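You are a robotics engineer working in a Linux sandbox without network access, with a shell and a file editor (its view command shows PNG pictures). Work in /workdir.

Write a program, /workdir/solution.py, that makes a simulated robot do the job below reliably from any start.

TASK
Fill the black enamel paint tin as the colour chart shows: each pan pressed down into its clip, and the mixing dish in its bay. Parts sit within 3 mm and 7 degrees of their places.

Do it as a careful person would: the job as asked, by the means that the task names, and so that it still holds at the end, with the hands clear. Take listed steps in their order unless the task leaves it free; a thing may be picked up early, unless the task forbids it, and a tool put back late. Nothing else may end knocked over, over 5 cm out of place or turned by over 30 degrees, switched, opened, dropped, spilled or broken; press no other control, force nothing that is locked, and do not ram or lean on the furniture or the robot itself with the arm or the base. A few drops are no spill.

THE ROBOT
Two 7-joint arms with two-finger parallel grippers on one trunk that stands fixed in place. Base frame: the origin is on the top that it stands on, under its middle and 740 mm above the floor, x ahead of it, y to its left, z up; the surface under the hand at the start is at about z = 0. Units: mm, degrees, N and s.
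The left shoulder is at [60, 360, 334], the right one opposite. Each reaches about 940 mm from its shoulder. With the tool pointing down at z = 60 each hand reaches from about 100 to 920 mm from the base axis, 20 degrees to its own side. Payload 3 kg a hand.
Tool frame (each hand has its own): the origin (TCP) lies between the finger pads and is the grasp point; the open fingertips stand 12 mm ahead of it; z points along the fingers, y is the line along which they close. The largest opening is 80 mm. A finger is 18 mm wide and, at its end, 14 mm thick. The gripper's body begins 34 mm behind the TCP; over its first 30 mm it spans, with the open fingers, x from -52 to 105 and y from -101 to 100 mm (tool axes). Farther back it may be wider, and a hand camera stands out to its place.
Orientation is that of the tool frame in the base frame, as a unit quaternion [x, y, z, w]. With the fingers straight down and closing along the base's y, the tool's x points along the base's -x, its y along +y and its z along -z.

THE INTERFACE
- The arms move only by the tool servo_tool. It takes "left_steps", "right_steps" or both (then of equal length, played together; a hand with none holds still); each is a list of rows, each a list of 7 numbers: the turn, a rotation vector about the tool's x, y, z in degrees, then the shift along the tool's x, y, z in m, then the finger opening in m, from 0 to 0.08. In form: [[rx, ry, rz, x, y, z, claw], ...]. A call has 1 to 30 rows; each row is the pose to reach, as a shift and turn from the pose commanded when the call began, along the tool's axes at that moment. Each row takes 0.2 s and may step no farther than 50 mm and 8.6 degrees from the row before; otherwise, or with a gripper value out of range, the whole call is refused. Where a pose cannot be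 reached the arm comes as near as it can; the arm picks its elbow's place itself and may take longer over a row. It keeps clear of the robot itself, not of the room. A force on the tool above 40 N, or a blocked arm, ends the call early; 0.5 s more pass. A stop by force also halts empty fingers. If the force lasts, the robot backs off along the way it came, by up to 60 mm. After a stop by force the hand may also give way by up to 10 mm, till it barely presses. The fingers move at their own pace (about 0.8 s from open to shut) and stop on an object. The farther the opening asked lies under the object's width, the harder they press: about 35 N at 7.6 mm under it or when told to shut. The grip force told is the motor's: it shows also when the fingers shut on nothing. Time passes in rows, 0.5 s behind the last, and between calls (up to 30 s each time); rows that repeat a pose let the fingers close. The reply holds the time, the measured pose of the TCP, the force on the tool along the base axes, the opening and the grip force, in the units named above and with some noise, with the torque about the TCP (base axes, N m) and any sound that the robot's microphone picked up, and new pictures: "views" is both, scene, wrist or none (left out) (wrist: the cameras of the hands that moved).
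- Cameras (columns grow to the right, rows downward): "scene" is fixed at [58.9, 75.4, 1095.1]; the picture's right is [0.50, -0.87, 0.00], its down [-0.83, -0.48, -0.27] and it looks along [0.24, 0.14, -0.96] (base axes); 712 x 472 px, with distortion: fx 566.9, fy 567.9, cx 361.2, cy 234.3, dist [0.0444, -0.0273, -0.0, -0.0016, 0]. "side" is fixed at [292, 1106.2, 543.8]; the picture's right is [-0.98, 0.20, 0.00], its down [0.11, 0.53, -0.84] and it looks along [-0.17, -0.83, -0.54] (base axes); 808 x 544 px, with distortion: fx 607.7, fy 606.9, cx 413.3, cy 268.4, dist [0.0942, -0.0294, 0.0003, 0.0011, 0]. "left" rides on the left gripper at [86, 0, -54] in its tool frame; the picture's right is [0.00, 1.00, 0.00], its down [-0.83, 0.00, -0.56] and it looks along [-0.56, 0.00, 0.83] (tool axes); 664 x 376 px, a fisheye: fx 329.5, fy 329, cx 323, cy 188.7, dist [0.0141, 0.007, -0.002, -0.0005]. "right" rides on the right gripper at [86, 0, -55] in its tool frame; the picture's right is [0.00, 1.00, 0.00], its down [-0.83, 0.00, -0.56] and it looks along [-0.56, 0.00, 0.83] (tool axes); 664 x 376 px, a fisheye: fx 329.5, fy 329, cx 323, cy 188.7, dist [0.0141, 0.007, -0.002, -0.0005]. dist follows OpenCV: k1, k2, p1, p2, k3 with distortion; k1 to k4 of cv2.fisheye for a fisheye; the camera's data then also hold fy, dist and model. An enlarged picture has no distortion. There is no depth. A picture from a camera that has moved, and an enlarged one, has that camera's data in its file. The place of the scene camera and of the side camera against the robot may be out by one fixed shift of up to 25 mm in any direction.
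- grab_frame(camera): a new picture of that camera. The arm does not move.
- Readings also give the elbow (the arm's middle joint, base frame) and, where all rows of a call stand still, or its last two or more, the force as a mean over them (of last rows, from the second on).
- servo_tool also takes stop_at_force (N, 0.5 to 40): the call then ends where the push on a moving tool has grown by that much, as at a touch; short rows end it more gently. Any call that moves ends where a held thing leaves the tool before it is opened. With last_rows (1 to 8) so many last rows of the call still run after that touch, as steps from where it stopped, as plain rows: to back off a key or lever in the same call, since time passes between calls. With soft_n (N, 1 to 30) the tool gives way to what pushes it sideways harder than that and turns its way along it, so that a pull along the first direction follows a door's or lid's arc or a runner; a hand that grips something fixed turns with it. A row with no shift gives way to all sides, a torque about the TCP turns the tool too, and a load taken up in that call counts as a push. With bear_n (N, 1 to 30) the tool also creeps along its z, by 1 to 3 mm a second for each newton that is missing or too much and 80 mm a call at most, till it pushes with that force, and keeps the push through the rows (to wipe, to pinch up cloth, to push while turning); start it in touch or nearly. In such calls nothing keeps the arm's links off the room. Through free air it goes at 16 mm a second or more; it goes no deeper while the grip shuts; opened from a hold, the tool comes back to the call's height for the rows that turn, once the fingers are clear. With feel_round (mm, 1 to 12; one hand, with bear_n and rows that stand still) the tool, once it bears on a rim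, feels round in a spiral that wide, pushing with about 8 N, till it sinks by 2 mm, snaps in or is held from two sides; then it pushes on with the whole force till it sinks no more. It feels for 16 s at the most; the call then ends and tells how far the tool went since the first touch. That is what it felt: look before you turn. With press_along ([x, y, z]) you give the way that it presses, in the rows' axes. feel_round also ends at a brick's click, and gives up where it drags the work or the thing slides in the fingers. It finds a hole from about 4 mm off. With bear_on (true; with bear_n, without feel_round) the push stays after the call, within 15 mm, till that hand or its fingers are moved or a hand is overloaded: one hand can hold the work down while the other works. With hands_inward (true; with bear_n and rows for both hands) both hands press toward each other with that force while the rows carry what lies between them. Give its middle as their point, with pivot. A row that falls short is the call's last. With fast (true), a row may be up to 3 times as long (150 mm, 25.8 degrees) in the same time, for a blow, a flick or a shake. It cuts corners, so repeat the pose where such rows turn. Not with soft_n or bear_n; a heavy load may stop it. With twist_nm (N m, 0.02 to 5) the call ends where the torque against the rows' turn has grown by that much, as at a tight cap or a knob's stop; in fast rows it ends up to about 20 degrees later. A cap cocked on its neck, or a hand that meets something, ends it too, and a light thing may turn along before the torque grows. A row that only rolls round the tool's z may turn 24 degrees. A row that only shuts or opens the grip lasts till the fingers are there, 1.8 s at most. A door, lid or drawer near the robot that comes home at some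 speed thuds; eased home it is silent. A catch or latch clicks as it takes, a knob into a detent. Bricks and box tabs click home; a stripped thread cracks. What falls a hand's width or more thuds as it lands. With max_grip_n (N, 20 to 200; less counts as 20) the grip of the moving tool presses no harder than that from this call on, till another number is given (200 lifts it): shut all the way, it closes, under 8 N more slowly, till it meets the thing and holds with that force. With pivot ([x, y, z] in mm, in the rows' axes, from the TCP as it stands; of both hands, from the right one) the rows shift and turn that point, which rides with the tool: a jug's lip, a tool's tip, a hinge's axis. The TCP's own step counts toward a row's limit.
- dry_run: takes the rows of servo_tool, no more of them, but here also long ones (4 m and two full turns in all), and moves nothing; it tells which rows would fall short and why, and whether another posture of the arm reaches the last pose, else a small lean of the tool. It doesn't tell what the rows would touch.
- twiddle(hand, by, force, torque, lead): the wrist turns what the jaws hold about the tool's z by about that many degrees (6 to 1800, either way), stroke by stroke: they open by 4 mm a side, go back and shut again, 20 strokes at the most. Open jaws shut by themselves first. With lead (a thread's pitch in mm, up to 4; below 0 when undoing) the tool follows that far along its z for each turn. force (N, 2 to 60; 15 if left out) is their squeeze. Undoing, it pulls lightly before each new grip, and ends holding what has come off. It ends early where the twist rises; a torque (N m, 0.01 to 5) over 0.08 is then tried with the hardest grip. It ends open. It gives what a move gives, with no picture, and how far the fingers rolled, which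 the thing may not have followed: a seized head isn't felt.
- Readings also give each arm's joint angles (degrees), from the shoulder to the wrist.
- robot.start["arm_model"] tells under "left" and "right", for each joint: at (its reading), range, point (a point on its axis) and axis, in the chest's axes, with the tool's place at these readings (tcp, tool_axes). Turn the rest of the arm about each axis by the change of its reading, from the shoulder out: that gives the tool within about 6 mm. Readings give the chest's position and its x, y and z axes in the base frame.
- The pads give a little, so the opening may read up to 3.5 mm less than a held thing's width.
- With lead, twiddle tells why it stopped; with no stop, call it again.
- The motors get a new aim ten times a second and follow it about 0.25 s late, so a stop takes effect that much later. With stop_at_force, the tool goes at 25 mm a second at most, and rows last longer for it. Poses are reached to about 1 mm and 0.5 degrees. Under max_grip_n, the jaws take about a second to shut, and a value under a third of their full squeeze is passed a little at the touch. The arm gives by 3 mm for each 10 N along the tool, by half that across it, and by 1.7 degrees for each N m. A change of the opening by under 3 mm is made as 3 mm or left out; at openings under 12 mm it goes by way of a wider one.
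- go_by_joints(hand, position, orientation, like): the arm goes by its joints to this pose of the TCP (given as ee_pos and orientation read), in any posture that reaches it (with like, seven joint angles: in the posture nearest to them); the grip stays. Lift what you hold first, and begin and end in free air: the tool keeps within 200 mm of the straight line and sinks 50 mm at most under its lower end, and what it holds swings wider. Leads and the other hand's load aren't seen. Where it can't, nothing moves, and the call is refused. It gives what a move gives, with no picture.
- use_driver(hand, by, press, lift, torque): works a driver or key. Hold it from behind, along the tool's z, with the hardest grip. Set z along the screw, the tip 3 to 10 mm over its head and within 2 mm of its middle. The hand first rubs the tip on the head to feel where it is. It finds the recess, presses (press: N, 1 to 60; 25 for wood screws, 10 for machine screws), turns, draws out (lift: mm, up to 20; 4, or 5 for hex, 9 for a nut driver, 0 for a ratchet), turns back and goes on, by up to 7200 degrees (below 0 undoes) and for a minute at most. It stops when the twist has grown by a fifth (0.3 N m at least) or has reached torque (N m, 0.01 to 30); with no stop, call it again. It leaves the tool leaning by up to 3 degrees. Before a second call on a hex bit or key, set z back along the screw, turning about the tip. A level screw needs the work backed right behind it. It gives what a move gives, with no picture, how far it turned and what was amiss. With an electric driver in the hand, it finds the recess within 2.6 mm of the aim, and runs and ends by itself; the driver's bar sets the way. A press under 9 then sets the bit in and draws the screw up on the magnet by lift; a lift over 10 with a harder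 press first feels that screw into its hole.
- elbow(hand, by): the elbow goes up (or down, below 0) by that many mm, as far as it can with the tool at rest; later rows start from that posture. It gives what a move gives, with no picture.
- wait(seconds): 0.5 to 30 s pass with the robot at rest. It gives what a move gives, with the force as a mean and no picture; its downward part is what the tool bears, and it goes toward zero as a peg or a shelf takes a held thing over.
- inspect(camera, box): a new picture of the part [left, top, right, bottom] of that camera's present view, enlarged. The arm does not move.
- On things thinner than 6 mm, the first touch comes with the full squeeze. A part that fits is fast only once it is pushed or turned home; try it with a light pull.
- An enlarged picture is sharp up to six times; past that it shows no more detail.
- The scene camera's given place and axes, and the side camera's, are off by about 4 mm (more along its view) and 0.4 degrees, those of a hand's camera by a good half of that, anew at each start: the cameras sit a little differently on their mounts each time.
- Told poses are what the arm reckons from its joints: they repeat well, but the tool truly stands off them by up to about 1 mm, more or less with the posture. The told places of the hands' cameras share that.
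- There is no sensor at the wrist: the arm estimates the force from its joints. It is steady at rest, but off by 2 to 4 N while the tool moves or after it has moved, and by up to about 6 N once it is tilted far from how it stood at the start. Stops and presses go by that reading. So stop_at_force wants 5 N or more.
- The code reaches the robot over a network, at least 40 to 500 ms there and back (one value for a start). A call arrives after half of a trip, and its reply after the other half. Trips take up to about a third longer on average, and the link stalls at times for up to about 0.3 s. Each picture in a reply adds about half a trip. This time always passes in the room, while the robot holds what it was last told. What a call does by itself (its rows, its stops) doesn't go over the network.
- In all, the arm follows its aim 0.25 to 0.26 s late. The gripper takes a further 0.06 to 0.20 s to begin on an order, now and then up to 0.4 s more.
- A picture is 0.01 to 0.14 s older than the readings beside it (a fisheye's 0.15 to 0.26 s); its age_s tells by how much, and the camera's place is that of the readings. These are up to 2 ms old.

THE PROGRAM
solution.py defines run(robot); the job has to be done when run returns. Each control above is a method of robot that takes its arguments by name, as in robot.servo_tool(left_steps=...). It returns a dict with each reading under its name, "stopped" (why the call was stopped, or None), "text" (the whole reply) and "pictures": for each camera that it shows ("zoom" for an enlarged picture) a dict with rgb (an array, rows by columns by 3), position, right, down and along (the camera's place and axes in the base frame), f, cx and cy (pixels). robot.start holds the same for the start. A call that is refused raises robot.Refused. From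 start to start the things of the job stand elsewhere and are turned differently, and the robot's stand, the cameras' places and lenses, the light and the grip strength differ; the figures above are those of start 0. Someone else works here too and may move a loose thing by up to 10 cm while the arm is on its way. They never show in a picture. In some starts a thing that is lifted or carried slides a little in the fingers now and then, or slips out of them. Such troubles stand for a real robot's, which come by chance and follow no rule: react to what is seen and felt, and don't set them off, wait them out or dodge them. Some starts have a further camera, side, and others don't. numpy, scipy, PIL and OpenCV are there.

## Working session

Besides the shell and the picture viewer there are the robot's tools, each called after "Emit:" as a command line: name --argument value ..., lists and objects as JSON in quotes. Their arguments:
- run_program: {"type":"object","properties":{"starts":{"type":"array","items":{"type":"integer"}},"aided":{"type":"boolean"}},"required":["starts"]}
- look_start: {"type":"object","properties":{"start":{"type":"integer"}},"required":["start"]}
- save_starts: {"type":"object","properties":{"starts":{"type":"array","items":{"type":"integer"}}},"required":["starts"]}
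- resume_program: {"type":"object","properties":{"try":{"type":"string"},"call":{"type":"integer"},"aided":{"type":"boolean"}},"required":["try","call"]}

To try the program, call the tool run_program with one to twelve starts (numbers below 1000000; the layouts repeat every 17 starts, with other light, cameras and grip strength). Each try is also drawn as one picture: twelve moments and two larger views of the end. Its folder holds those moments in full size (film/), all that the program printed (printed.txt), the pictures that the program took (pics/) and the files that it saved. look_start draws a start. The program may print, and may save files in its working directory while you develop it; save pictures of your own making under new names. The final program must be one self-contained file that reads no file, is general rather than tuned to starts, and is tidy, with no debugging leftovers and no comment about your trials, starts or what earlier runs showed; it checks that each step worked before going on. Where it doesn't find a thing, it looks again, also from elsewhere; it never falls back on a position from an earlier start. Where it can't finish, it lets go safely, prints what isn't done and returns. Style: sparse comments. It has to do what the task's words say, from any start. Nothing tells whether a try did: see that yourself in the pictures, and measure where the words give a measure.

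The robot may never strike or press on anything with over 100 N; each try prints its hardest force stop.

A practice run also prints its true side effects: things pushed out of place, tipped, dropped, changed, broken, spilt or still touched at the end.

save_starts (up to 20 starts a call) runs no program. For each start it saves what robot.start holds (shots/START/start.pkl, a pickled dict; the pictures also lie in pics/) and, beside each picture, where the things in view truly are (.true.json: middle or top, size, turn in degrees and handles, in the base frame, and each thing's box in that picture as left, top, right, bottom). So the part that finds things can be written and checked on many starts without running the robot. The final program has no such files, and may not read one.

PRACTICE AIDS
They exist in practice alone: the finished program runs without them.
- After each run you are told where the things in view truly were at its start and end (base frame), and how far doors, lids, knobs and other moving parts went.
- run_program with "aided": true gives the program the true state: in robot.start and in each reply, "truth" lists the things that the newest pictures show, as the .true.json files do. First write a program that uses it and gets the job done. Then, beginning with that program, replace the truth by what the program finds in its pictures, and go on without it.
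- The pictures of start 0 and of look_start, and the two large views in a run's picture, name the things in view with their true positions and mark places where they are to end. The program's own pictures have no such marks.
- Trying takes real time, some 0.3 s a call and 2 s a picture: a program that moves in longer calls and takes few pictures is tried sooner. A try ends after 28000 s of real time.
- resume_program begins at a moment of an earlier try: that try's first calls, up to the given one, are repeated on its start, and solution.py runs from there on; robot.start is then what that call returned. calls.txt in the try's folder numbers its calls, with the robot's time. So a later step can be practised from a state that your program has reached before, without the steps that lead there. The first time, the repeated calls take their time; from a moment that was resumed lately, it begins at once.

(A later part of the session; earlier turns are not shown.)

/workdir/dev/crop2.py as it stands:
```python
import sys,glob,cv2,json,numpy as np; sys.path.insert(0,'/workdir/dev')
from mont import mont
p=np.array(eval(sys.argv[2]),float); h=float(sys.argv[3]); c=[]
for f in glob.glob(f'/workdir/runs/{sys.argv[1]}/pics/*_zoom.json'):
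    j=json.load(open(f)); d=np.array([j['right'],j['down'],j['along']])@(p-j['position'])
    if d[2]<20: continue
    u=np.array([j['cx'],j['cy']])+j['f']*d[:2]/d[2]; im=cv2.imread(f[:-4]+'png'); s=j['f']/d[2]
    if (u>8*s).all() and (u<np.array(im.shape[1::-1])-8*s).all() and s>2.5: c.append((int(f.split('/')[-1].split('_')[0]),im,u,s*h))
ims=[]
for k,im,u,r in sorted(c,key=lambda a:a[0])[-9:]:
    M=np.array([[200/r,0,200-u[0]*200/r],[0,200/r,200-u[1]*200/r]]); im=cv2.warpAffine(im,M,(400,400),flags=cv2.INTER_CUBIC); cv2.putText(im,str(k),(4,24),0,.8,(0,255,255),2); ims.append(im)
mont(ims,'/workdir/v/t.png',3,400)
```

View /workdir/v/t.png

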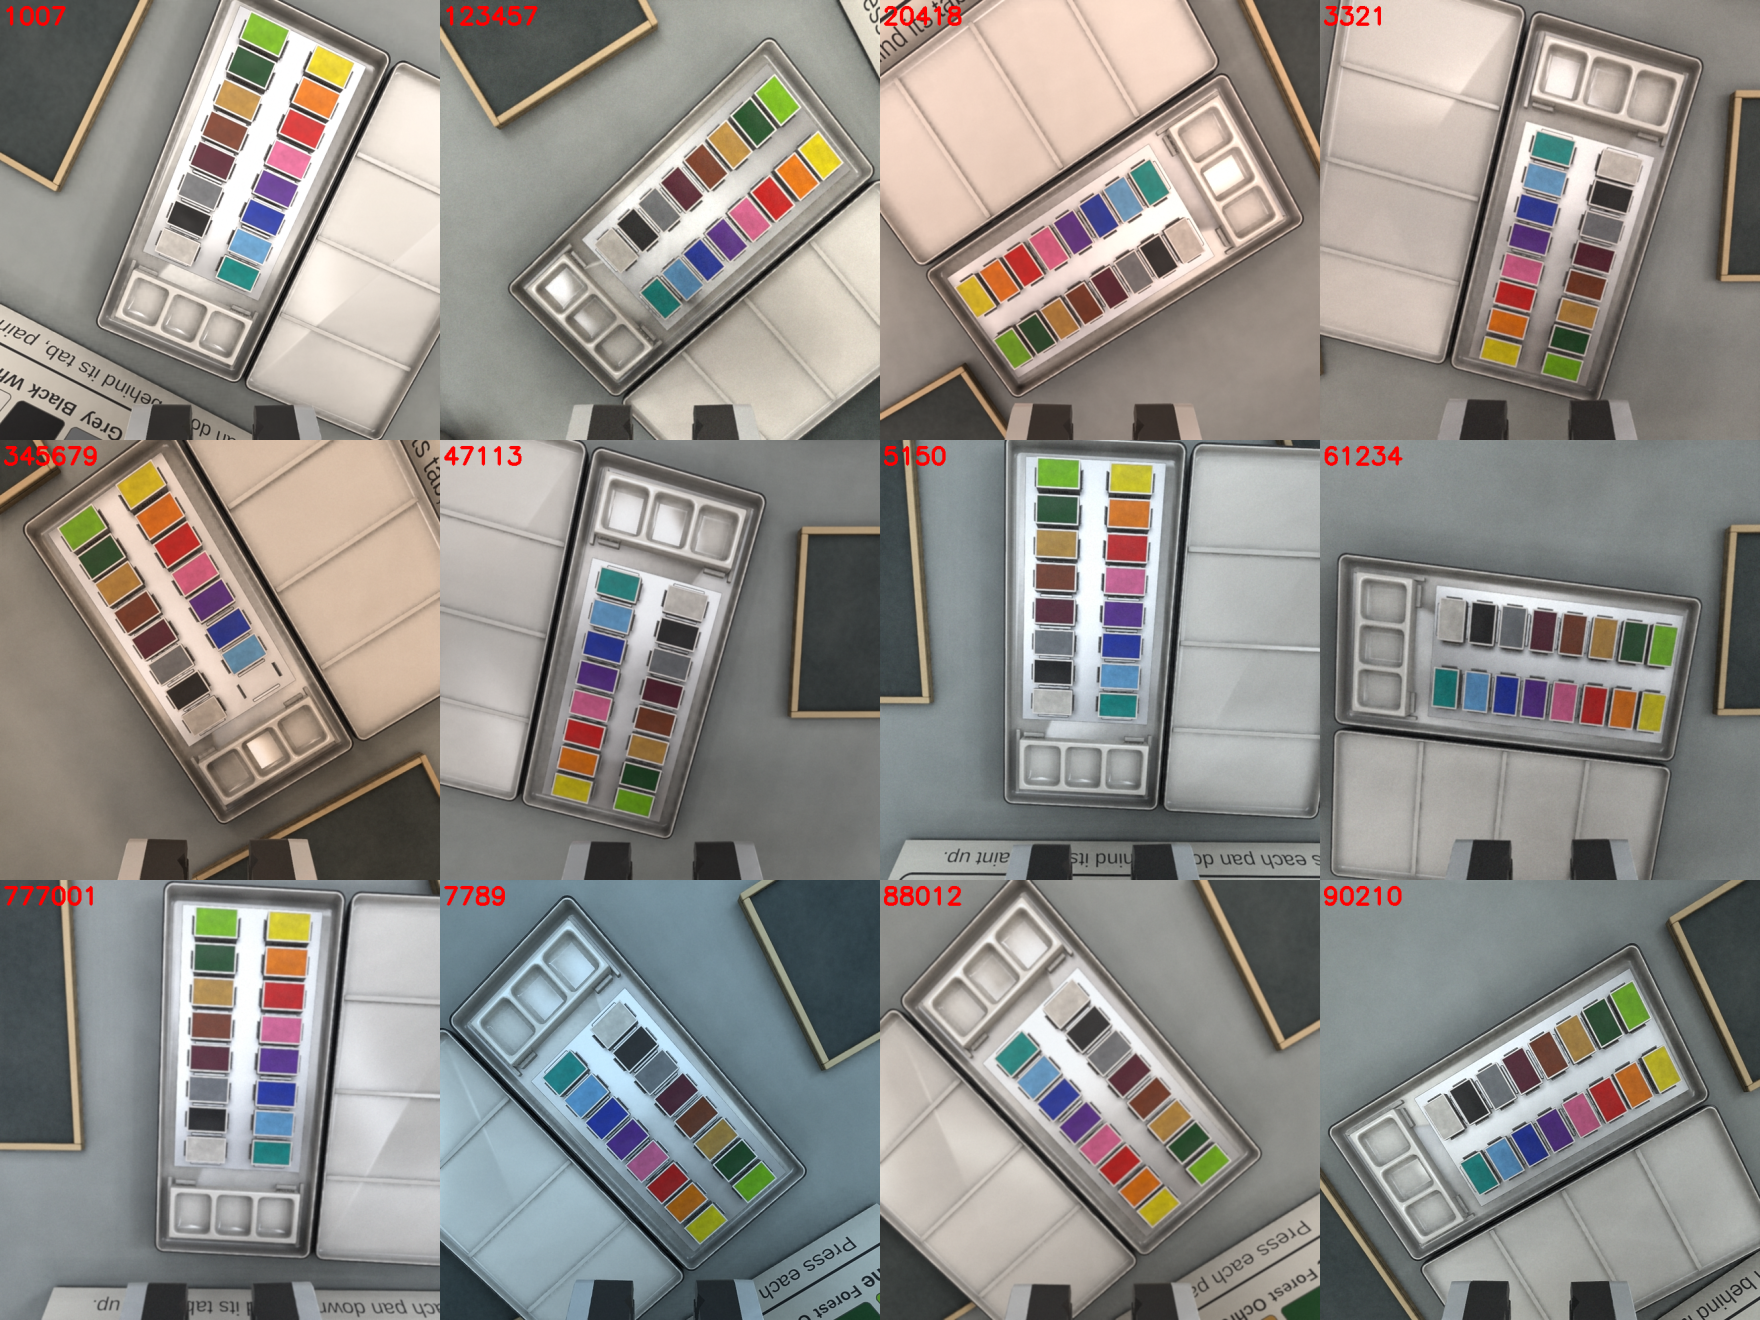

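View /workdir/runs/034_start345679/film.png

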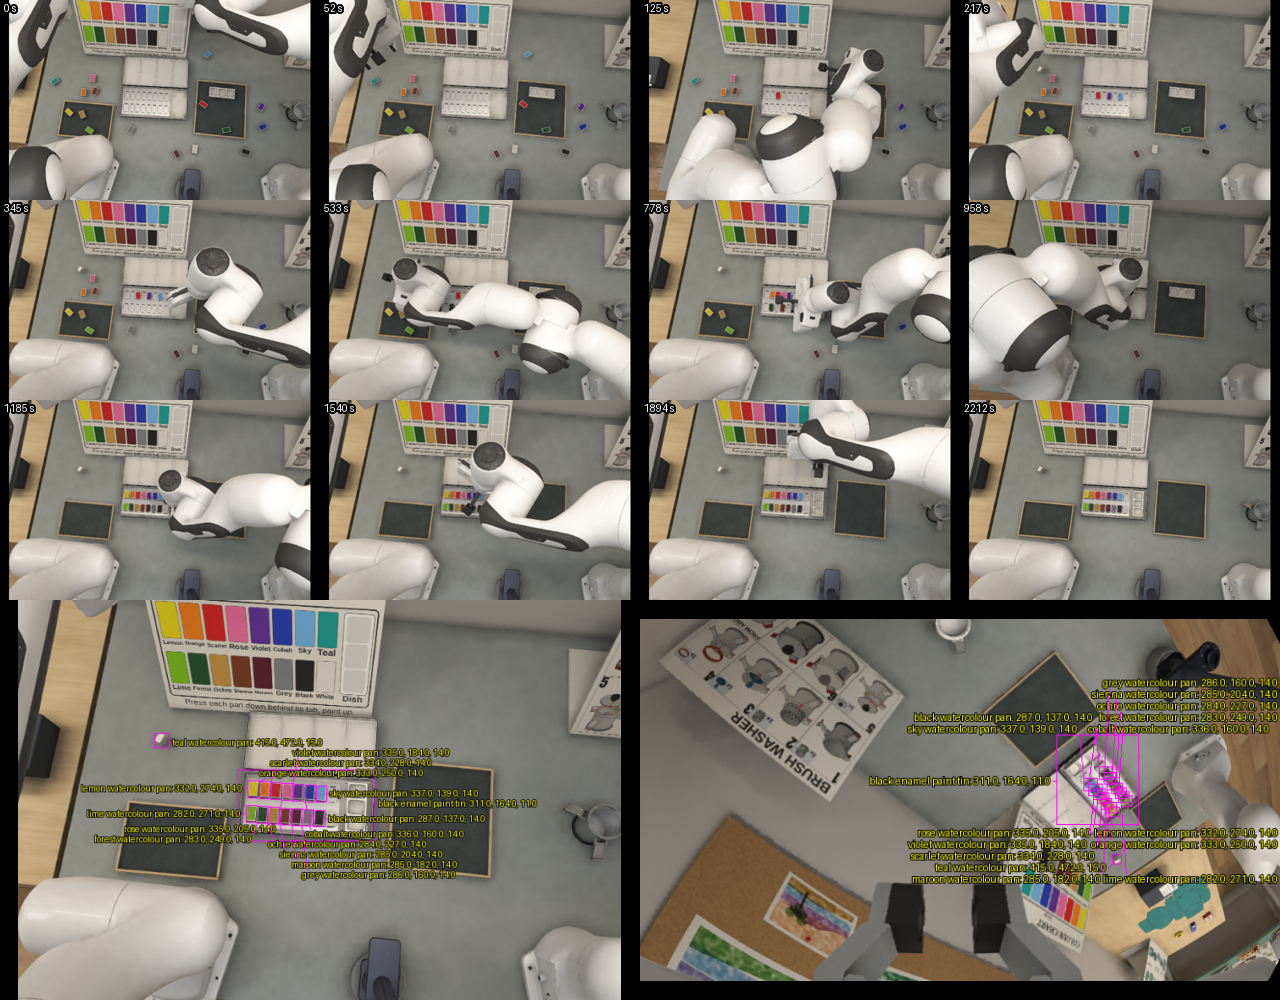

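```bash
cd /workdir && sed -i 's/s>2.5/s>float(sys.argv[4] if len(sys.argv)>4 else 2.5)/' dev/crop2.py && python3 dev/crop2.py 034_start345679 "415,472,15" 45 1.5; cat src/00_head.py src/35_shape.py src/40_things.py
```

```text
"""Fills the paint tin as the colour chart shows. Units: mm, degrees, N; all places in the base frame."""
from collections import Counter
from contextlib import suppress
from copy import copy
from dataclasses import dataclass, replace
from itertools import islice, product

import cv2
import numpy as np
from scipy import fft, ndimage
from scipy.optimize import linear_sum_assignment
from scipy.spatial import ConvexHull
from scipy.spatial.transform import Rotation

UP = np.array([0.0, 0.0, 1.0])


def turn(axis, angle):
    return Rotation.from_euler(axis, angle, degrees=True).as_matrix()


def pointing_down(yaw, lean=0.0, roll=0.0):
    """Tool axes that close along yaw + 90; a positive lean lifts the hand's camera."""
    return turn('z', yaw) @ np.diag([-1.0, 1.0, -1.0]) @ turn('y', lean) @ turn('x', roll)


def yaw_of(R):
    return np.degrees(np.arctan2(R[1, 0], R[0, 0]))


def wrap(angle, period=360.0):
    return (angle + period / 2) % period - period / 2


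def norm(v):
    return np.linalg.norm(v, axis=-1)


# ---------------------------------------------------------------- finding shapes by their edges

@dataclass(eq=False)
class Pose:
    centre: np.ndarray
    R: np.ndarray

    def __call__(self, points):
        return self.centre + np.asarray(points, float) @ self.R.T

    def local(self, points):
        return (points - self.centre) @ self.R

    def __matmul__(self, other):
        return Pose(self(other.centre), self.R @ other.R)

    def inverse(self):
        return Pose(self.local(np.zeros(3)), self.R.T)

    def moved(self, shift=0.0, spin=0.0):
        return Pose(self.centre + shift, self.R @ turn('z', spin))

    def solid(self, size, centre=(0, 0, 0), **options):
        """A box that stands on a point of this frame."""
        return Solid(self(np.add(centre, size[2] / 2 * UP)), size, self.R, **options)


def outline(centre, size, sign=0, facing=0, sides='xy', trim=0.0):
    """Edges of a level rectangle. Sign 1 is brighter inside; facing 1 shows only from outside, -1 from inside."""
    edges = []
    for axis, side in product(map('xy'.index, sides), (-1, 1)):
        across, along = side * np.eye(3)[axis], np.eye(3)[1 - axis]
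        edges.append((centre + across * size[axis] / 2, along * (size[1 - axis] - 2 * trim), across, sign, facing))
    return edges


class Shape:
    def __init__(self, edges, piece=15.0, size=None):
        self.size = size
        pieces = [(middle + span * ((k + 0.5) / count - 0.5), span / count, *rest) for middle, span, *rest in edges
                  for count in [int(np.ceil(norm(span) / piece))] for k in range(count)]
        self.middle, self.span, self.across, self.sign, self.facing = map(np.array, zip(*pieces))

    def search(self, views, centre, size, pitch, yaws, least, tolerance=1.0):
        """Level poses where the pictures' edges run like the shape's, with their scores."""
        ground, tensor = sheet(centre, (size, size), pitch), 0
        for view in views:
            sharp = max(pitch * view.focal[0] / norm(view.origin - centre) / 2.5, 0.3)
            image = view.sample(ground, cv2.GaussianBlur(view.rgb.astype(np.float32), (0, 0), sharp))
            slope = (cv2.Scharr(image, -1, 1, 0) + 1j * cv2.Scharr(image, -1, 0, 1)) / (32 * view.level)
            square = (slope ** 2).mean(2) * view.sees(ground)
            tensor = tensor + square / (np.abs(square) + 0.025 ** 2) / len(views)
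        tensor = ndimage.gaussian_filter(tensor, tolerance / pitch)
        side = fft.next_fast_len(len(ground) + int(norm(self.middle[:, :2]).max() / pitch) + 2)
        spectrum = fft.fft2(tensor.astype(np.complex64), (side, side))
        top = self.facing == 0
        points = (self.middle[top] + np.linspace(-0.45, 0.45, 10)[:, None, None] * self.span[top]) @ [1, 1j, 0]
        weight = np.tile((self.across[top] @ [1, 1j, 0]) ** 2 * norm(self.span[top]), (10, 1))
        best, angle = np.zeros(tensor.shape), np.zeros(tensor.shape)
        for yaw in yaws:
            spin = np.exp(1j * np.radians(yaw))
            at = points * spin / pitch
            kernel = np.zeros((side, side), np.complex64)
            np.add.at(kernel, (np.round(at.imag).astype(int), np.round(at.real).astype(int)), weight * spin ** 2)
            score = fft.ifft2(spectrum * fft.fft2(kernel).conj()).real[:len(best), :len(best)] / np.abs(weight).sum()
            angle[score > best] = yaw
            best = np.maximum(best, score)
        peaks = np.argwhere((best > least) & (best == ndimage.maximum_filter(best, int(12 / pitch) + 1)))
        found = [(best[i, j], Pose(ground[i, j] * [1, 1, 0], turn('z', angle[i, j]))) for i, j in peaks]
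        return sorted(found, key=lambda peak: -peak[0])

    def responses(self, view, pose, offsets, covers):
        """How strong each visible piece's edge is at offsets across it."""
        middle, span, across = pose(self.middle), self.span @ pose.R.T, self.across @ pose.R.T
        sight = middle - view.origin
        normal = np.cross(span, sight)
        gain = (normal * across).sum(1)
        seen = view.sees(middle + span / 2) & view.sees(middle - span / 2) & (np.abs(gain) > 0.2 * norm(normal))
        seen &= self.facing * (sight * across).sum(1) <= -0.1 * norm(sight) * np.abs(self.facing)
        for solid, share in product(covers, (-0.4, 0.4)):
            seen &= ~solid.blocks(view.origin, middle + share * span)
        if not seen.any():
            return None
        grid = (middle[seen, None, None] + np.linspace(-0.47, 0.47, 16)[:, None, None] * span[seen, None, None]
                + offsets[:, None] * across[seen, None, None])
        profile = view.sample(grid.reshape(-1, len(offsets), 3)).reshape(*grid.shape).mean(1)
        step = offsets[1] - offsets[0]
        blur = max(0.8 * np.median(norm(sight[seen])) / view.focal[0], 0.12, 0.6 * step)
        slope = ndimage.gaussian_filter1d(profile, blur / step, 1, order=1) * blur / step / view.level
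        sign = self.sign[seen, None]
        strength = np.sqrt((slope ** 2).mean(2)) * (sign * slope.mean(2) <= 0)
        return strength / (strength + 0.04), middle[seen], normal[seen] / gain[seen, None], seen

    def fit(self, views, pose, shifts, turns, covers=(), finest=0.2):
        """Moves the pose within the given shifts (vectors) and turns (rotation vectors) to where the edges are."""
        twists = np.array([[*shift, 0, 0, 0] for shift in shifts] + [[0, 0, 0, *np.radians(t)] for t in turns], float)
        steps = np.array(list(product(np.linspace(-1, 1, 9 if len(twists) < 5 else 5), repeat=len(twists))))
        while True:
            spread = norm(twists[:, :3]).max()
            offsets = np.linspace(-1, 1, 97) * (2.5 * spread + 1)
            found = [r for view in views if (r := self.responses(view, pose, offsets, covers))]
            if not found:
                return pose, np.zeros(1)
            strength, middle, normal, _ = map(np.concatenate, zip(*found))
            strength = ndimage.maximum_filter1d(strength, 1 + 2 * int(spread / 6 / (offsets[1] - offsets[0])), 1)
            moved = steps @ twists @ np.c_[normal, np.cross(middle - pose.centre, normal)].T
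            at = np.clip((moved - offsets[0]) / (offsets[1] - offsets[0]), 0, len(offsets) - 1.001)
            rows, index = np.arange(len(middle)), at.astype(int)
            met = strength[rows, index] * (index + 1 - at) + strength[rows, index + 1] * (at - index)
            best = np.argmax(met.mean(1) - 0.003 * (steps ** 2).sum(1) * min(spread, 1))
            twist = steps[best] @ twists
            pose = Pose(pose.centre + twist[:3], Rotation.from_rotvec(twist[3:]).as_matrix() @ pose.R)
            if spread <= finest:
                return pose, met[best]
            twists = twists * 0.4

    def settle(self, views, pose, shift, yaw, height=0.0, covers=(), finest=0.2):
        """Fits a level pose; its height may change along the first view's line of sight."""
        sight = views[0].origin - pose.centre
        shifts = [pose.R[:, 0] * shift, pose.R[:, 1] * shift] + [sight * height / sight[2]] * (height > 0)
        return self.fit(views, pose, shifts, [UP * yaw], covers, finest)


def block(size):
    return Shape(outline(size[2] * UP, size - 0.25, trim=1) + outline(0 * UP, size - 0.25, facing=1, trim=1), 10, size)


# ---------------------------------------------------------------- the things of the job

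PAN_SIZE, DISH_SIZE = np.array([19.0, 30.0, 12.0]), np.array([40.0, 100.0, 16.0])
PLATE, TRAY = 8.0, 6.0
# Even white paint is darker than this share of the bare pan's brightness.
BARE = 0.95

# The tin's x runs toward the dish, its y toward the hinge. Places 0 to 7 are the hinge row, 16 is the bay.
PITCH, ROW, BAY = 22.4, 25.05, 16
PLACES = np.array([[-29.57 + PITCH * (k - 3.5), v, PLATE] for v in (ROW, -ROW) for k in range(8)] + [[98.1, 0, 6.3]])
DIVIDERS = np.array([[-29.57 + PITCH * (k - 4), v, 12.1] for v in (ROW, -ROW) for k in range(9)])
GUIDES = [([98.1 + u, v, 11.9], (2.75, 14)) for u in (-22.3, 22.3) for v in (-40, 40)]
RAILS = [([98.1, v, 11.9], (48, 2.75)) for v in (-52.1, 52.1)]
TIN = Shape(outline([0, 0, 20.8], (260, 120.7), 1, trim=9) + outline([-29.57, 0, PLATE], (187.3, 98.9), trim=2)
            + [edge for place in DIVIDERS for edge in outline(place, (1.3, 21), sides='x')]
            + [edge for place in PLACES[:BAY] for edge in outline(place + 6 * UP, (9, 34.2), sides='y')]
            + [edge for place, size in GUIDES for edge in outline(place, size, 1, sides='x')]
            + [edge for place, size in RAILS for edge in outline(place, size, 1, sides='y')], 22)

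PAN_OUTLINE = Shape(outline([0, 0, 12], (18.1, 29.1), trim=1.5), 30)
PAN = Shape(outline([0, 0, 12], (18.8, 29.7), 1, trim=1) + outline([0, 0, 12], (17, 27.9), -1, trim=1), 10, PAN_SIZE)
DISH = Shape(outline([0, 0, 16], (39, 97.8), 1, trim=3)
             + [edge for v in (-31.4, 0, 31.4) for edge in outline([0, v, 16], (31.8, 27.8), trim=6)], 20, DISH_SIZE)
# A pan that lies paint down, and one on its side with the paint toward its x.
FLIPPED, TIPPED = block(PAN_SIZE), block(PAN_SIZE[::-1])

# The chart is a leaning A3 card; its x runs along its foot, its y up its face.
CHART_LEAN = turn('z', -90) @ turn('x', 59.5)
SWATCHES = np.array([[-175.3 + 41 * k, v, 0] for v in (195.5, 97) for k in range(8)])
CHART = Shape([edge for place in SWATCHES for edge in outline(place, (35.5, 69.5), -1, trim=3)]
              + outline([0, 148.5, 0], (420, 297), 1, trim=10), 70)
CHART_ENDS = Shape(outline([0, 148.5, 0], (420, 297), 1, sides='x', trim=10)
                   + outline([0, 136.5, 0], (400, 209), -1, sides='x', trim=14)
                   + outline([0, 136.5, 0], (396, 209), 1, sides='x', trim=14), 50)
CHART_ROW = Shape([edge for a in SWATCHES[:8, 0] for edge in outline([0, -a, 0], (16, 35.5), sides='y')])


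def patch(view, pose, centre, size, pitch=1.0):
    """The colours seen on a rectangle of a thing."""
    points = sheet(pose(centre), size, pitch, pose.R)
    return view.sample(points)[view.sees(points)].astype(float)


def find_chart(view):
    """The chart's pose, the colours of its sixteen places relative to its paper, and how well it fits."""
    def fitted(pose, shifts):
        for shift in shifts:
            pose, met = CHART.settle([view], pose, shift, shift / 6, shift / 2, finest=1)
        return met.sum() / len(CHART.sign), pose

    def ends(pose):
        return CHART_ENDS.settle([view], pose, 3, 0.5, finest=1)[1].sum() / len(CHART_ENDS.sign)

    row = CHART_LEAN @ [0, SWATCHES[0, 1], 0]
    middle = view.origin * [0, 1, 0] + [600, 0, row[2] + 5]
    found = [fitted(Pose(pose(5 * UP - row * [1, 0, 0]), pose.R @ CHART_LEAN), (20, 6))
             for _, pose in CHART_ROW.search([view], middle, 900, 2.5, range(-45, 46, 2), 0.25, 2.5)[:8]]
    score, pose = max(found, key=lambda fit: fit[0], default=(0, None))
    if score < 0.35:
        return None
    # The swatches repeat, so the card's ends must tell which column is which.
    columns = [fitted(Pose(pose([41 * k, 0, 0]), pose.R), (8,)) for k in range(-3, 4)]
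    score, pose = max(columns, key=lambda fit: ends(fit[1]))
    if score < 0.42 or ends(pose) < 0.3 or not view.sees(pose(SWATCHES)).all():
        return None
    paper = [np.percentile(patch(view, pose, [a, 153, 0], (41, 20), 2), 80, axis=0) for a in SWATCHES[:, 0]]
    paint = [np.median(patch(view, pose, place, (18, 40), 2), 0) for place in SWATCHES]
    return pose, np.array(paint) / paper, score


def find_tin(views, covers=()):
    """The tin's pose and how well it fits, from whole pictures."""
    best = (0, None)
    for view in views:
        below = view.origin * [1, 1, 0] + 14 * UP
        for _, pose in TIN.search([view], below, 620, 2.5, range(0, 360, 3), 0.2, 2.0)[:2]:
            for spin in (0, 180):
                fitted, met = TIN.settle([view], Pose(pose.centre, pose.R @ turn('z', spin)), 8, 3, 3, covers, 1)
                best = max(best, (met.sum() / len(TIN.sign), fitted), key=lambda found: found[0])
    return best


@dataclass(eq=False)
class Part:
    """A pan or the dish. A stray lies on the tin, askew or tumbled."""
    shape: Shape
    pose: Pose
    colour: np.ndarray = None
    blur: float = 0.0
    stray: bool = False

    @property
    def size(self):
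        return self.shape.size

    def span(self, spin):
        """The width between the fingers; along its length the dish is held by its two cross walls."""
        if spin % 90:
            return norm(self.size[:2])
        return self.size[0] if spin % 180 else 35 if self.shape is DISH else self.size[1]


def blur_at(view, pose):
    sight = view.origin - pose.centre
    return norm(sight) ** 3 / sight[2] ** 2


def rings_of(view, pose):
    """The colours along a pan's sides, relative to its rim: inside the rim, on it, outside it and well away."""
    sides = PAN_OUTLINE.middle[:, None] + np.linspace(-0.5, 0.5, 16)[:, None] * PAN_OUTLINE.span[:, None]
    rings = [pose(sides + PAN_OUTLINE.across[:, None] * offset) for offset in (-2.5, -1.2, -0.7, -0.3, 0, 0.3, 2.5, 9)]
    inner, *rim, outer, ground = np.array([np.median(view.sample(ring), 1) for ring in rings], float)
    white = np.sort(np.max(rim, 0), 0)[1:].mean(0) + 1
    return np.array([inner, np.max(rim, 0), outer, ground]) / white, white


def paint_of(view, pose):
    """A pan's colour relative to its white rim."""
    return np.median(patch(view, pose, 12 * UP, (13, 24)), 0) / rings_of(view, pose)[1]


def read_pan(view, pose):
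    """The pan at its true height, if one lies there."""
    inside = patch(view, pose, 12 * UP, (13, 24))
    if len(inside) < 250 or view.sees(pose(PAN.middle)).mean() < 0.85:
        return None
    (inner, rim, outer, ground), white = rings_of(view, pose)
    paint, ground = paint_of(view, pose), np.median(ground.mean(1))
    even = (inside / white).std(0).mean() < 0.06 and np.abs(inner - paint).mean(1).max() < 0.08
    coloured = (rim.min(1) - inner.min(1)).min() > 0.2
    pale = (rim.min(1) - outer.min(1)).min() > 0.24 and ground < 0.8 and paint.min() > 0.6
    if not even or not (coloured or pale):
        return None
    pose = Pose(view.slide(pose(12 * UP), 12 + TRAY * (ground < 0.4)) - 12 * UP, pose.R)
    return Part(PAN, pose, paint, blur_at(view, pose)) if paint.min() < BARE else Part(FLIPPED, pose, stray=True)


def find_pans(view, centre, size):
    peaks = PAN_OUTLINE.search([view], centre * [1, 1, 0] + 15 * UP, size, 0.9, range(0, 180, 6), 0.42)[:40]
    poses = [PAN.settle([view], pose.moved(3 * UP), 2.5, 6, finest=0.4)[0] for _, pose in peaks]
    return [pan for pose in poses if (pan := read_pan(view, pose))]


def find_dish(view, centre, size):
    """The dish, if the picture shows all of it."""
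    best, found = 0.67, []
    for _, pose in DISH.search([view], centre * [1, 1, 0] + 20 * UP, size, 1.5, range(0, 180, 3), 0.35, 1.5)[:4]:
        pose, met = DISH.settle([view], Pose(pose.centre + 4 * UP, pose.R), 3, 3, 5, finest=0.4)
        body, ground = (np.concatenate([patch(view, pose, [side * u, 0, 16], (1, 90)) for side in (-1, 1)])
                        for u in (18, 29))
        score = np.sort(met)[:-6].mean() if len(met) == len(DISH.sign) else 0
        if score > best and np.median(body) > 0.7 * view.level:
            on_tray = len(ground) > 0 and np.median(ground) < 0.4 * np.median(body)
            pose.centre = view.slide(pose(16 * UP), 16 + TRAY * on_tray) - 16 * UP
            best, found = score, [Part(DISH, pose, blur=blur_at(view, pose))]
    return found


def find_blocks(views, shapes, centre, size, may_lie):
    """Shapes at any height and tilt in pictures from several sides, as (score, shape, pose)."""
    peaks = [(score, shape, pose.moved(level * UP)) for shape, level in product(shapes, range(0, 22, 4))
             for score, pose in shape.search(views, centre * [1, 1, 0] + (level + shape.size[2]) * UP, size, 1.0,
                                             range(0, 180, 4), 0.38)]
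    tried, found = [], []
    for score, shape, pose in sorted(peaks, key=lambda peak: -peak[0]):
        if len(tried) > 15 or not may_lie(shape, pose) or any(
                shape is other and norm((pose.centre - centre)[:2]) < 5 for other, centre in tried):
            continue
        tried.append((shape, pose.centre))
        for shift, tilt, finest in ((3, 18, 1.3), (1.5, 7, 0.3)):
            pose, met = shape.fit(views, pose, shift * np.eye(3), np.r_[pose.R.T[:2], [UP / 3]] * tilt, finest=finest)
        tops = [patch(view, pose, shape.size[2] * UP, shape.size[:2] - 4).sum(1) + 30 for view in views]
        uneven = [np.abs(np.log(top / np.median(top))).clip(max=0.15).mean() for top in tops if len(top) > 100]
        if len(met) > 20 and uneven and (shape is DISH or np.mean(uneven) < 0.075) and may_lie(shape, pose):
            found.append((score + np.sort(met)[:int(0.6 * len(met))].mean(), shape, pose))
    return found


def paint_side(views, pose):
    """1 if a tipped pan's paint seems to face its x, else -1."""
    walls = {1: [0.4], -1: [0.4]}
    for view, side in product(views, walls):
        wall = Pose(pose([6 * side, 0, 9.5]), pose.R @ turn('y', 90 * side))
        if wall.local(view.origin)[2] > 0.15 * norm(view.origin - wall.centre):
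            face, top = patch(view, wall, 0 * UP, (9, 22)), patch(view, pose, 19 * UP, (8, 24))
            if len(face) and len(top):
                walls[side] += [(np.median(face, 0) / np.median(top, 0)).min()] * 3
    return min(walls, key=lambda side: np.mean(walls[side]))


def colour_gaps(paints, swatches):
    """How unlike each paint is to each swatch of the chart; brightness counts less than hue."""
    gap = np.array(paints)[:, None] - (0.075 + 0.75 * swatches)
    return norm(gap - 0.55 * gap.mean(2, keepdims=True))


def skin(view, pose, size):
    """The slopes of brightness over a block's top and its wall toward +x, as a unit vector."""
    run = np.arange(0.5 - size[2], size[0] - 0.3, 0.2)
    path = np.c_[size[0] / 2 - run.clip(0), 0 * run, size[2] + run.clip(max=0)]
    points = pose(path[:, None] + np.arange(-size[1] / 2, size[1] / 2, 0.2)[:, None] * [0, 1, 0])
    light = cv2.GaussianBlur(np.log(view.sample(points).sum(2) + 30.0), (0, 0), 1.5)
    slopes = np.tanh(np.array(np.gradient(light)) / 0.02).ravel()
    return slopes / (norm(slopes) + 1e-9)


def pads(opening):
    """The borders of the black finger pads in the tool's frame."""
    edges = [((9, 9.12, 2.5), (0, 0, 11), (0, 1, 0)), ((0, 7.32, -5.3), (14, 0, 0), (0, 1, 0)),
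             ((6.5, 4.5, 12.57), (0, 6, 0), (0, 0, 1)), ((-9, 4.5, -4.12), (0, 6, 0), (0, 0, -1))]
    return Shape([(np.add(middle, [0, opening / 2, 0]) * side, np.array(span), across * side, -1, 0)
                  for middle, span, across in edges for side in np.array([[1, 1, 1], [1, -1, 1]])], 6)
```

View /workdir/v/t.png

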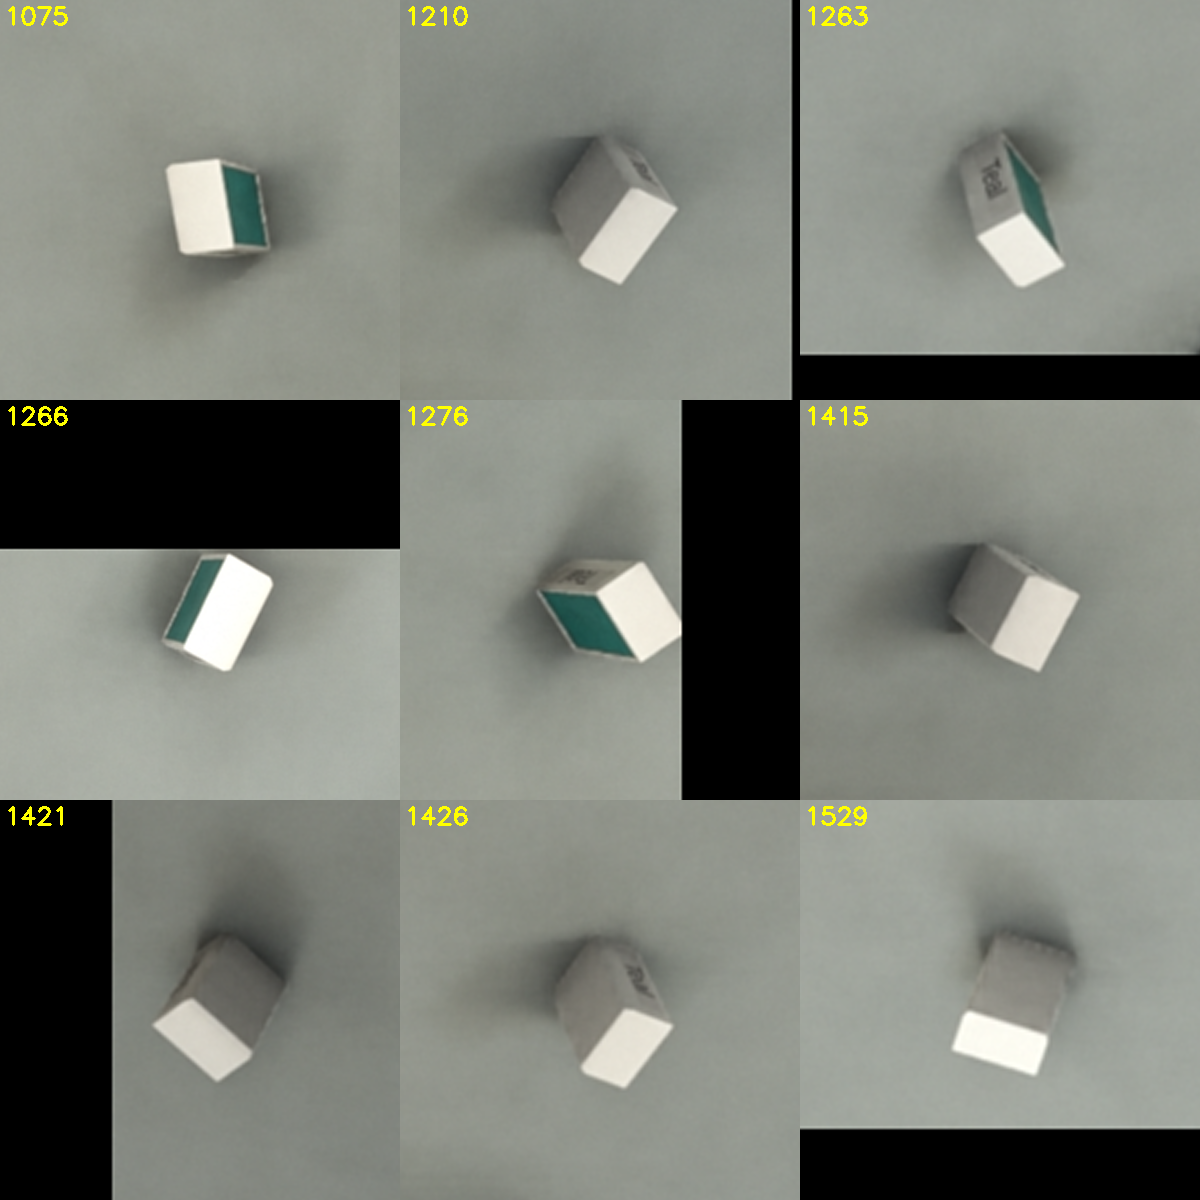

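```bash
cd /workdir && cat src/70_bench.py
```

```text
# ---------------------------------------------------------------- what lies where

SPOTS = {'right': [(490, 60), (490, -170), (400, -400), (230, -400), (290, -170), (90, -170), (100, 40), (80, 190),
                   (290, 60)],
         'left': [(80, 530), (80, 740), (290, 740), (490, 740), (490, 520), (290, 520), (290, 290), (490, 290)]}


class Bench:
    """Keeps track of the tin, the chart and the loose parts."""

    def __init__(self, robot):
        chest = np.array(robot.start['chest position'])
        self.room = Room({name: Arm(name, robot.start['arm_model'][name], chest) for name in SPOTS})
        self.hands = {name: Hand(robot, self.room, name) for name in SPOTS}
        self.hand = self.hands['right']
        self.clutter = Clutter()
        self.tin = self.chart = None
        self.looks = 0
        self.loose, self.filled, self.wholes, self.area, self.misses = [], set(), [], [], []

    def use(self, hand):
        self.hand = hand
        if not self.hands[self.room.mate(hand.arm).name].park():
            raise Trouble('the idle arm could not make way')
        return hand

    def place(self, index):
        return Pose(self.tin(PLACES[index]), self.tin.R)

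    def take_out(self, part):
        self.loose.remove(part)
        self.misses = [spot for spot in self.misses if norm(spot - part.pose.centre) > 12]
        self.refresh()

    def fill(self, index, part):
        self.filled.add(index)
        self.take_out(part)

    def refresh(self):
        """Tells the planner where the things are now."""
        solids = self.room.solids
        for key in [key for key in solids if isinstance(key, Part)]:
            del solids[key]
        solids.update({part: [part.pose.solid(part.size, margin=0.5)] for part in self.loose})
        if self.tin:
            for key, v in (('tin', 0), ('lid', 125)):
                solids[key] = [self.tin.solid((263, 124, 14.2), (0, v, 0), rounding=8)]
                for side in (-1, 1):
                    solids[key] += [self.tin.solid((260, 3.5, 21.5), (0, v + 60.5 * side, 0)),
                                    self.tin.solid((3.5, 121, 21.5), (130 * side, v, 0))]
            solids['tin'] += self.seated()
        if self.chart:
            ridge = self.chart[0]([0, 297, 0])
            back = Pose(ridge, turn('z', yaw_of(self.chart[0].R)) @ turn('x', -59.5))
            solids['chart'] = [Solid(self.chart[0]([0, 146, 0]), (420, 302, 3), self.chart[0].R, margin=3),
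                               Solid(back([0, 148.5, 0]), (420, 297, 3), back.R, margin=8)]

    def view_spot(self, hand, spot, size=320, **options):
        """A whole and an enlarged picture from above a spot."""
        spot = np.array([*spot[:2], 10.0])
        if not hand.face(spot, **options):
            log('no view', spot)
            return []
        views = [hand.picture(), hand.close_up(spot, (size, size), turn('z', yaw_of(hand.tool.R)))]
        for view in views if hand.part else ():
            view.hide([np.r_[hand.tool(point[:3]), hand.part.size[2]] for point in hand.load()])
        return views

    def read_chart(self, hand, y):
        if hand.face(np.array([560, y, 120.0]), (430,), (40, 50), (-15, 0, 15)):
            found = find_chart(hand.picture())
            log('chart', found and (found[0].centre.round(), round(found[2], 2)))
            if found and (not self.chart or found[2] > self.chart[2]):
                self.chart = found

    def aside(self, spot, distance):
        """A place near a spot, in another direction each time."""
        self.looks += 1
        return np.r_[spot[:2], 0] + turn('z', 137 * self.looks)[:, 0] * distance

    def survey(self, scatter):
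        """Looks over the whole bench with both hands, staying high above what is not yet known."""
        self.room.solids['unseen'] = [Solid((500, 0, 80), (1200, 3000, 160)), Solid((750, 0, 145), (500, 3000, 290))]
        for hand in self.hands.values():
            if hand.aim.centre[2] < 365:
                hand.glide(Pose(np.array([min(hand.aim.centre[0], 440), hand.aim.centre[1], 370]), hand.aim.R), 40)
        views = []
        for name, y in (('right', 30), ('left', 330)):
            hand = self.use(self.hands[name])
            own = [view for spot in SPOTS[name] for view in self.view_spot(hand, self.aside(spot, scatter))]
            hand.calibrate(own)
            views += own
            self.read_chart(hand, y + scatter)
        for y in (180, 480, -120, 260, 100):
            if not self.chart or self.chart[2] < 0.6:
                self.read_chart(self.use(self.hands['left' if y > 100 else 'right']), y + scatter)
        self.study(views)

    def study(self, views):
        wholes, zooms = views[::2], views[1::2]
        self.wholes += wholes
        self.track_tin(views)
        self.loose = []
        for view in zooms:
            self.clutter.add_rims(view)
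            self.take_in(view, view.slide(view.origin + view.axes[:, 2], 10), 420)
        self.area += [part.pose.centre for part in self.loose]
        self.area += list(self.tin(PLACES)) if self.tin else []
        self.map_clutter()

    def track_tin(self, views):
        """Takes the tin's pose from pairs of pictures, if they clearly show it elsewhere than known."""
        score, tin = find_tin(views[::2])
        log('find tin', round(score, 2), tin and tin.centre.round(1))
        if score < 0.35:
            return
        tin, met = TIN.settle(views, Pose(tin.centre * [1, 1, 0], tin.R), 3, 1.5)
        if self.tin:
            old = TIN.settle(views, self.tin, 3, 1.5)[1]
            log('   old', len(old), old.mean().round(2), 'new', len(met), met.mean().round(2))
            if len(old) < 40 or met.mean() < old.mean() + 0.12:
                return
        log('TIN', tin.centre.round(1), round(yaw_of(tin.R), 1))
        self.tin = tin

    def is_inside(self, spots, margin=0.0):
        """Whether places lie amid the things seen, and so on the bench."""
        sides = ConvexHull(np.array(self.area)[:, :2], qhull_options='QJ').equations
        return (spots[..., :2] @ sides[:, :2].T + sides[:, 2]).max(-1) < margin

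    def map_clutter(self):
        self.refresh()
        if self.chart and self.tin:
            solids = self.room.solids
            solids.pop('unseen', None)
            flat = [solid for key in solids.keys() - {'chart'} for solid in solids[key] if max(solid.half) < 200]
            self.clutter.carve(self.wholes, flat, solids['chart'])
            self.clutter.update()
            self.room.clutter = self.clutter

    def take_in(self, view, spot, size, afresh=False):
        """Adds the parts that a picture shows; afresh, it also drops those that it should show and doesn't."""
        found = find_pans(view, spot, size) + find_dish(view, spot, size)
        for part in found:
            if self.over_tin(part.pose):
                top = part.size[2] * UP
                part.pose = Pose(view.slide(part.pose(top), 22) - top, part.pose.R)
            part.stray |= self.over_tin(part.pose) or self.missed(part.pose) > 1
        found = [part for part in found if not any(self.is_at(part, index, 7) for index in self.filled)]
        for old in self.loose[:]:
            same = [new for new in found if (new.shape is DISH) == (old.shape is DISH)
                    and norm(new.pose.centre - old.pose.centre) < 0.47 * old.size[1]]
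            if same and not afresh and not old.stray and (same[0].stray or old.blur < same[0].blur):
                found.remove(same[0])
            elif same or (afresh and not old.stray and np.abs(old.pose.centre - spot)[:2].max() < size / 2 - 20
                          and view.sees(sheet(old.pose(12 * UP), old.size[:2] + 12, 4, old.pose.R)).all()
                          and not self.measure(view, old, 3)):
                self.loose.remove(old)
        self.loose += found
        self.refresh()

    def missed(self, pose):
        """How often a part was expected here and not got."""
        return sum(norm((pose.centre - spot)[:2]) < 7 for spot in self.misses)

    def seated(self):
        return [self.place(index).solid(DISH_SIZE if index == BAY else PAN_SIZE + [1, 1, 0]) for index in self.filled]

    def measure(self, view, part, shift):
        """Fits a part anew near where it is known to lie; tells whether it is there."""
        others, pose = [other.pose.solid(other.size) for other in self.loose if other is not part], part.pose
        for spread, yaw, height, finest in ((shift, 8, 0, 3), (3, 3, 5, 0.8), (1.5, 2, 4, 0.1)):
            pose, met = part.shape.settle([view], pose, spread, yaw, height, others, finest)
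        log('sight', part.pose.centre.round(1), pose.centre.round(2), round(yaw_of(pose.R), 1), len(met), met.mean().round(2))
        if len(met) < 0.55 * len(part.shape.sign) or met.mean() < (0.42 if part.shape is DISH else 0.55):
            return False
        level = TRAY * (pose.centre[2] + 0.5 > TRAY / 2)
        if abs(level - pose.centre[2]) < 2.5:
            top = part.size[2] * UP
            pose = Pose(view.slide(pose(top), level + top[2]) - top, pose.R)
            pose, _ = part.shape.settle([view], pose, 1, 1, 0, others, 0.1)
        part.pose, part.blur = pose, blur_at(view, pose)
        return True

    def sight(self, hand, part):
        """Measures a part from close by, and its neighbours with it."""
        view = hand.close_up(part.pose(12 * UP), part.size[:2] + 50, part.pose.R)
        if not self.measure(view, part, 7):
            self.misses.append(part.pose.centre)
            raise Trouble('the part is not where it was')
        for other in self.loose:
            if other is not part and not other.stray and norm(other.pose.centre - part.pose.centre) < 60:
                self.measure(view, other, 4)
        self.refresh()

    def sight_tin(self, hand, index):
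        view = hand.close_up(self.place(index).centre, (100, 130), self.tin.R)
        covers = self.seated() + [(hand.tool @ hand.held).solid(hand.part.size + 2)]
        tin, met = TIN.settle([view], self.tin, 4, 1.5, 0, covers, 0.1)
        log('tin', tin.centre.round(2), round(yaw_of(tin.R), 2), len(met), met.mean().round(2))
        moved = norm(tin(PLACES[index]) - self.tin(PLACES[index])) > 4.8 or norm(tin.R[:, 0] - self.tin.R[:, 0]) > 0.03
        if fits := len(met) > 5 and met.mean() > 0.36:
            self.tin = tin
            self.refresh()
        if moved or not fits:
            raise Trouble('the tin is not where it was')

    def view_with_either(self, hand, spot, size, **options):
        for one in sorted(self.hands.values(), key=lambda one: one is not hand):
            views = self.view_spot(self.use(one), spot, size, distances=(300, 360, 420), **options)
            if views or one.part:
                return views
        return []

    def look_about(self, spot, hand=None):
        """Looks anew at the things round a spot; gives the enlarged picture."""
        views = self.view_with_either(hand or self.hand, self.aside(spot, 20), 300)
        if not views:
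            return None
        self.track_tin(views)
        self.take_in(views[1], spot, 300, afresh=True)
        return views[1]

    def may_lie(self, shape, pose):
        """Whether a stray could rest so: on something, amid the work, and where no other part is."""
        middle, bottom = pose(shape.size[2] / 2 * UP), sheet(pose.centre, shape.size[:2], 3, pose.R)
        parts = self.seated() + [part.pose.solid(part.size) for part in self.loose]
        borne = pose.centre[2] < 12.5 or any(solid.distance(bottom).min() < 3 for solid in
                                             parts + self.room.solids['tin'] + self.room.solids['lid'])
        low, high = (9, 12.5) if self.in_line(shape, pose) else (3.5 if self.over_tin(pose) else -7, np.inf)
        return (borne and low < pose.centre[2] < high and self.is_inside(middle, 90)
                and all(solid.distance(middle) > 3 for solid in parts))

    def in_line(self, shape, pose):
        """Whether a pan would lie square in a row of clips, where an empty clip looks much like one."""
        top = self.tin.local(pose(12 * UP))
        return (shape is FLIPPED and (np.abs(top - PLACES[:BAY])[:, :2] < (12, 7)).all(1).any()
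                and abs(wrap(yaw_of(pose.R) - yaw_of(self.tin.R), 180)) < 9)

    def views_round(self, spot):
        """Enlarged pictures of a spot from up to three sides, as far apart as the arms allow."""
        views = []
        for apart, slants in 3 * [(100, (24,))] + 2 * [(50, (18, 26, 34))]:
            used = np.array([yaw_of((spot - view.origin)[:, None]) for view in views])
            yaws = [yaw for yaw in range(0, 360, 30) if (np.abs(wrap(yaw - used)) > apart).all()]
            if yaws and len(views) < 3:
                views += self.view_with_either(self.hand, spot, 280, slants=slants, yaws=yaws)[1:]
        return views

    def examine(self, spot, least=0.95, known=None):
        """Looks at a spot from several sides for a stray, and gives the likeliest, or else one known to be there."""
        views = self.views_round(self.aside(spot, 10))
        old = [part for part in self.loose if part.stray and norm((part.pose.centre - spot)[:2]) < 100]
        self.loose = [part for part in self.loose if part not in old]
        lacking = self.lacking()
        shapes = [DISH] * (BAY in lacking) + [FLIPPED, TIPPED] * bool(lacking - {BAY})
        best = known
        for score, shape, pose in find_blocks(views, shapes, spot, 280, self.may_lie) if len(views) > 1 else ():
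            score += 0.15 * any(norm((part.pose.centre - pose.centre)[:2]) < 12 for part in old)
            score -= 0.1 * (self.missed(pose) + self.in_line(shape, pose))
            if score > 0.75: log('block', round(score, 2), shape.size[0], pose.centre.round())
            if score > least:
                least, best = score, self.stray_at(views, shape, pose, old)
        log('examine', len(views), spot.round(), best and (round(float(least), 2), int(best.size[0]), best.pose.centre.round()))
        self.loose += [best] if best else []
        self.refresh()
        return best

    def stray_at(self, views, shape, pose, old):
        """Tells which way up a stray lies, and takes it as level under its top's middle."""
        if shape is TIPPED:
            known = [np.sign(part.pose.R[:, 0] @ pose.R[:, 0]) for part in old
                     if part.shape is TIPPED and norm(part.pose.centre - pose.centre) < 30]
            pose = pose.moved(spin=180 * ((known[0] if known else paint_side(views, pose)) < 0))
        elif shape is FLIPPED:
            seeing = [view for view in views if view.sees(pose(12 * UP))]
            shape = PAN if min((paint_of(view, pose).min() for view in seeing), default=0) < BARE - 0.03 else shape
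        centre = pose(shape.size[2] * UP) - shape.size[2] * UP
        centre[2] = max(centre[2] + 1, PLACES[BAY, 2] * self.over_tin(pose))
        return Part(shape, Pose(centre, turn('z', yaw_of(pose.R))), stray=True)

    def lacking(self):
        return set(range(len(PLACES))) - self.filled - set(self.wanted())

    def nameless(self):
        """The strays that may be a lacking pan."""
        wanted = self.wanted().values()
        return [part for part in self.loose if part.stray and part not in wanted and self.lacking() - {BAY}]

    def is_short(self):
        """Whether a part is lacking and there is no stray that may be it."""
        return bool(self.lacking()) and not self.nameless()

    def search(self, trail, least=0.95):
        """Looks along a trail and then over the bench, nearest places first, till a lacking part shows up."""
        spots = sorted(((self.aside(spot, 50), self.hands[name]) for name in SPOTS for spot in SPOTS[name]),
                       key=lambda pair: norm(pair[0] - trail[0]))
        for spot, hand in [(spot, None) for spot in trail] + spots:
            if self.is_short():
                self.look_about(spot, hand)
            if self.is_short() and self.is_inside(spot, 90):
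                self.examine(spot, least)
        self.map_clutter()

    def check(self):
        """Looks at the filled tin and gives the places where the right part is not seen."""
        faults = set(self.filled)
        for _ in range(3):
            view = faults and self.look_about(self.tin.centre)
            if view:
                faults &= self.faults(view)
        return faults

    def faults(self, view):
        tin = TIN.settle([view], self.tin, 4, 1.5, 0, self.seated())[0]
        seats = {index: Pose(tin(PLACES[index]), tin.R) for index in sorted(self.filled)}
        pans = [index for index in seats if index != BAY and view.sees(seats[index](PAN.middle)).all()]
        faults = set(seats)
        if pans:
            paints = [paint_of(view, PAN.settle([view], seats[index], 1.5, 2)[0]) for index in pans]
            gaps = colour_gaps(paints, self.chart[1][pans])
            log('check', gaps.diagonal().round(2), (gaps.argmin(1) == np.arange(len(pans))).all())
            faults -= {pans[i] for i, j in zip(*linear_sum_assignment(gaps ** 2)) if i == j and gaps[i, j] < 0.25}
        if BAY in seats:
            dish, met = DISH.settle([view], seats[BAY], 3, 3)
            log('check dish', seats[BAY].local(dish.centre).round(1), len(met), met.mean().round(2))
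            if len(met) > 20 and met.mean() > 0.45 and norm(dish.centre - seats[BAY].centre) < 3:
                faults.remove(BAY)
        return faults

    def over_tin(self, pose):
        """Whether a place is over the tin or its open lid."""
        return bool(self.tin) and (np.abs(self.tin.local(pose.centre)[:2] - [0, 62]) < (131, 124)).all()

    def is_covered(self, index):
        """Whether a stray lies over a place."""
        floor = sheet(self.place(index).centre, (DISH_SIZE if index == BAY else PAN_SIZE)[:2] - 2, 2, self.tin.R)
        return any((np.abs(part.pose.local(floor)[..., :2]) < part.size[:2] / 2).all(-1).any()
                   for part in self.loose if part.stray)

    def is_at(self, part, index, slack):
        """Whether this is the part for a place and lies there."""
        off = self.place(index).inverse() @ part.pose
        if norm(off.centre[:2]) > slack or abs(wrap(yaw_of(off.R), 180)) > 3 * slack:
            return False
        if index == BAY:
            return part.shape is DISH
        return part.colour is not None and colour_gaps([part.colour], self.chart[1][[index]])[0, 0] < 0.27

    def wanted(self):
        """The loose parts by their places in the tin."""
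        pans = [part for part in self.loose if part.colour is not None]
        empty = [index for index in range(BAY) if index not in self.filled]
        parts = {BAY: part for part in self.loose if part.shape is DISH and BAY not in self.filled}
        if pans and empty:
            gaps = colour_gaps([pan.colour for pan in pans], self.chart[1][empty]).clip(max=0.3) ** 2
            pairs = linear_sum_assignment(gaps + [[0.01 * pan.stray] for pan in pans])
            parts.update({empty[j]: pans[i] for i, j in zip(*pairs) if gaps[i, j] < 0.2 ** 2})
        return dict(sorted(parts.items()))
```

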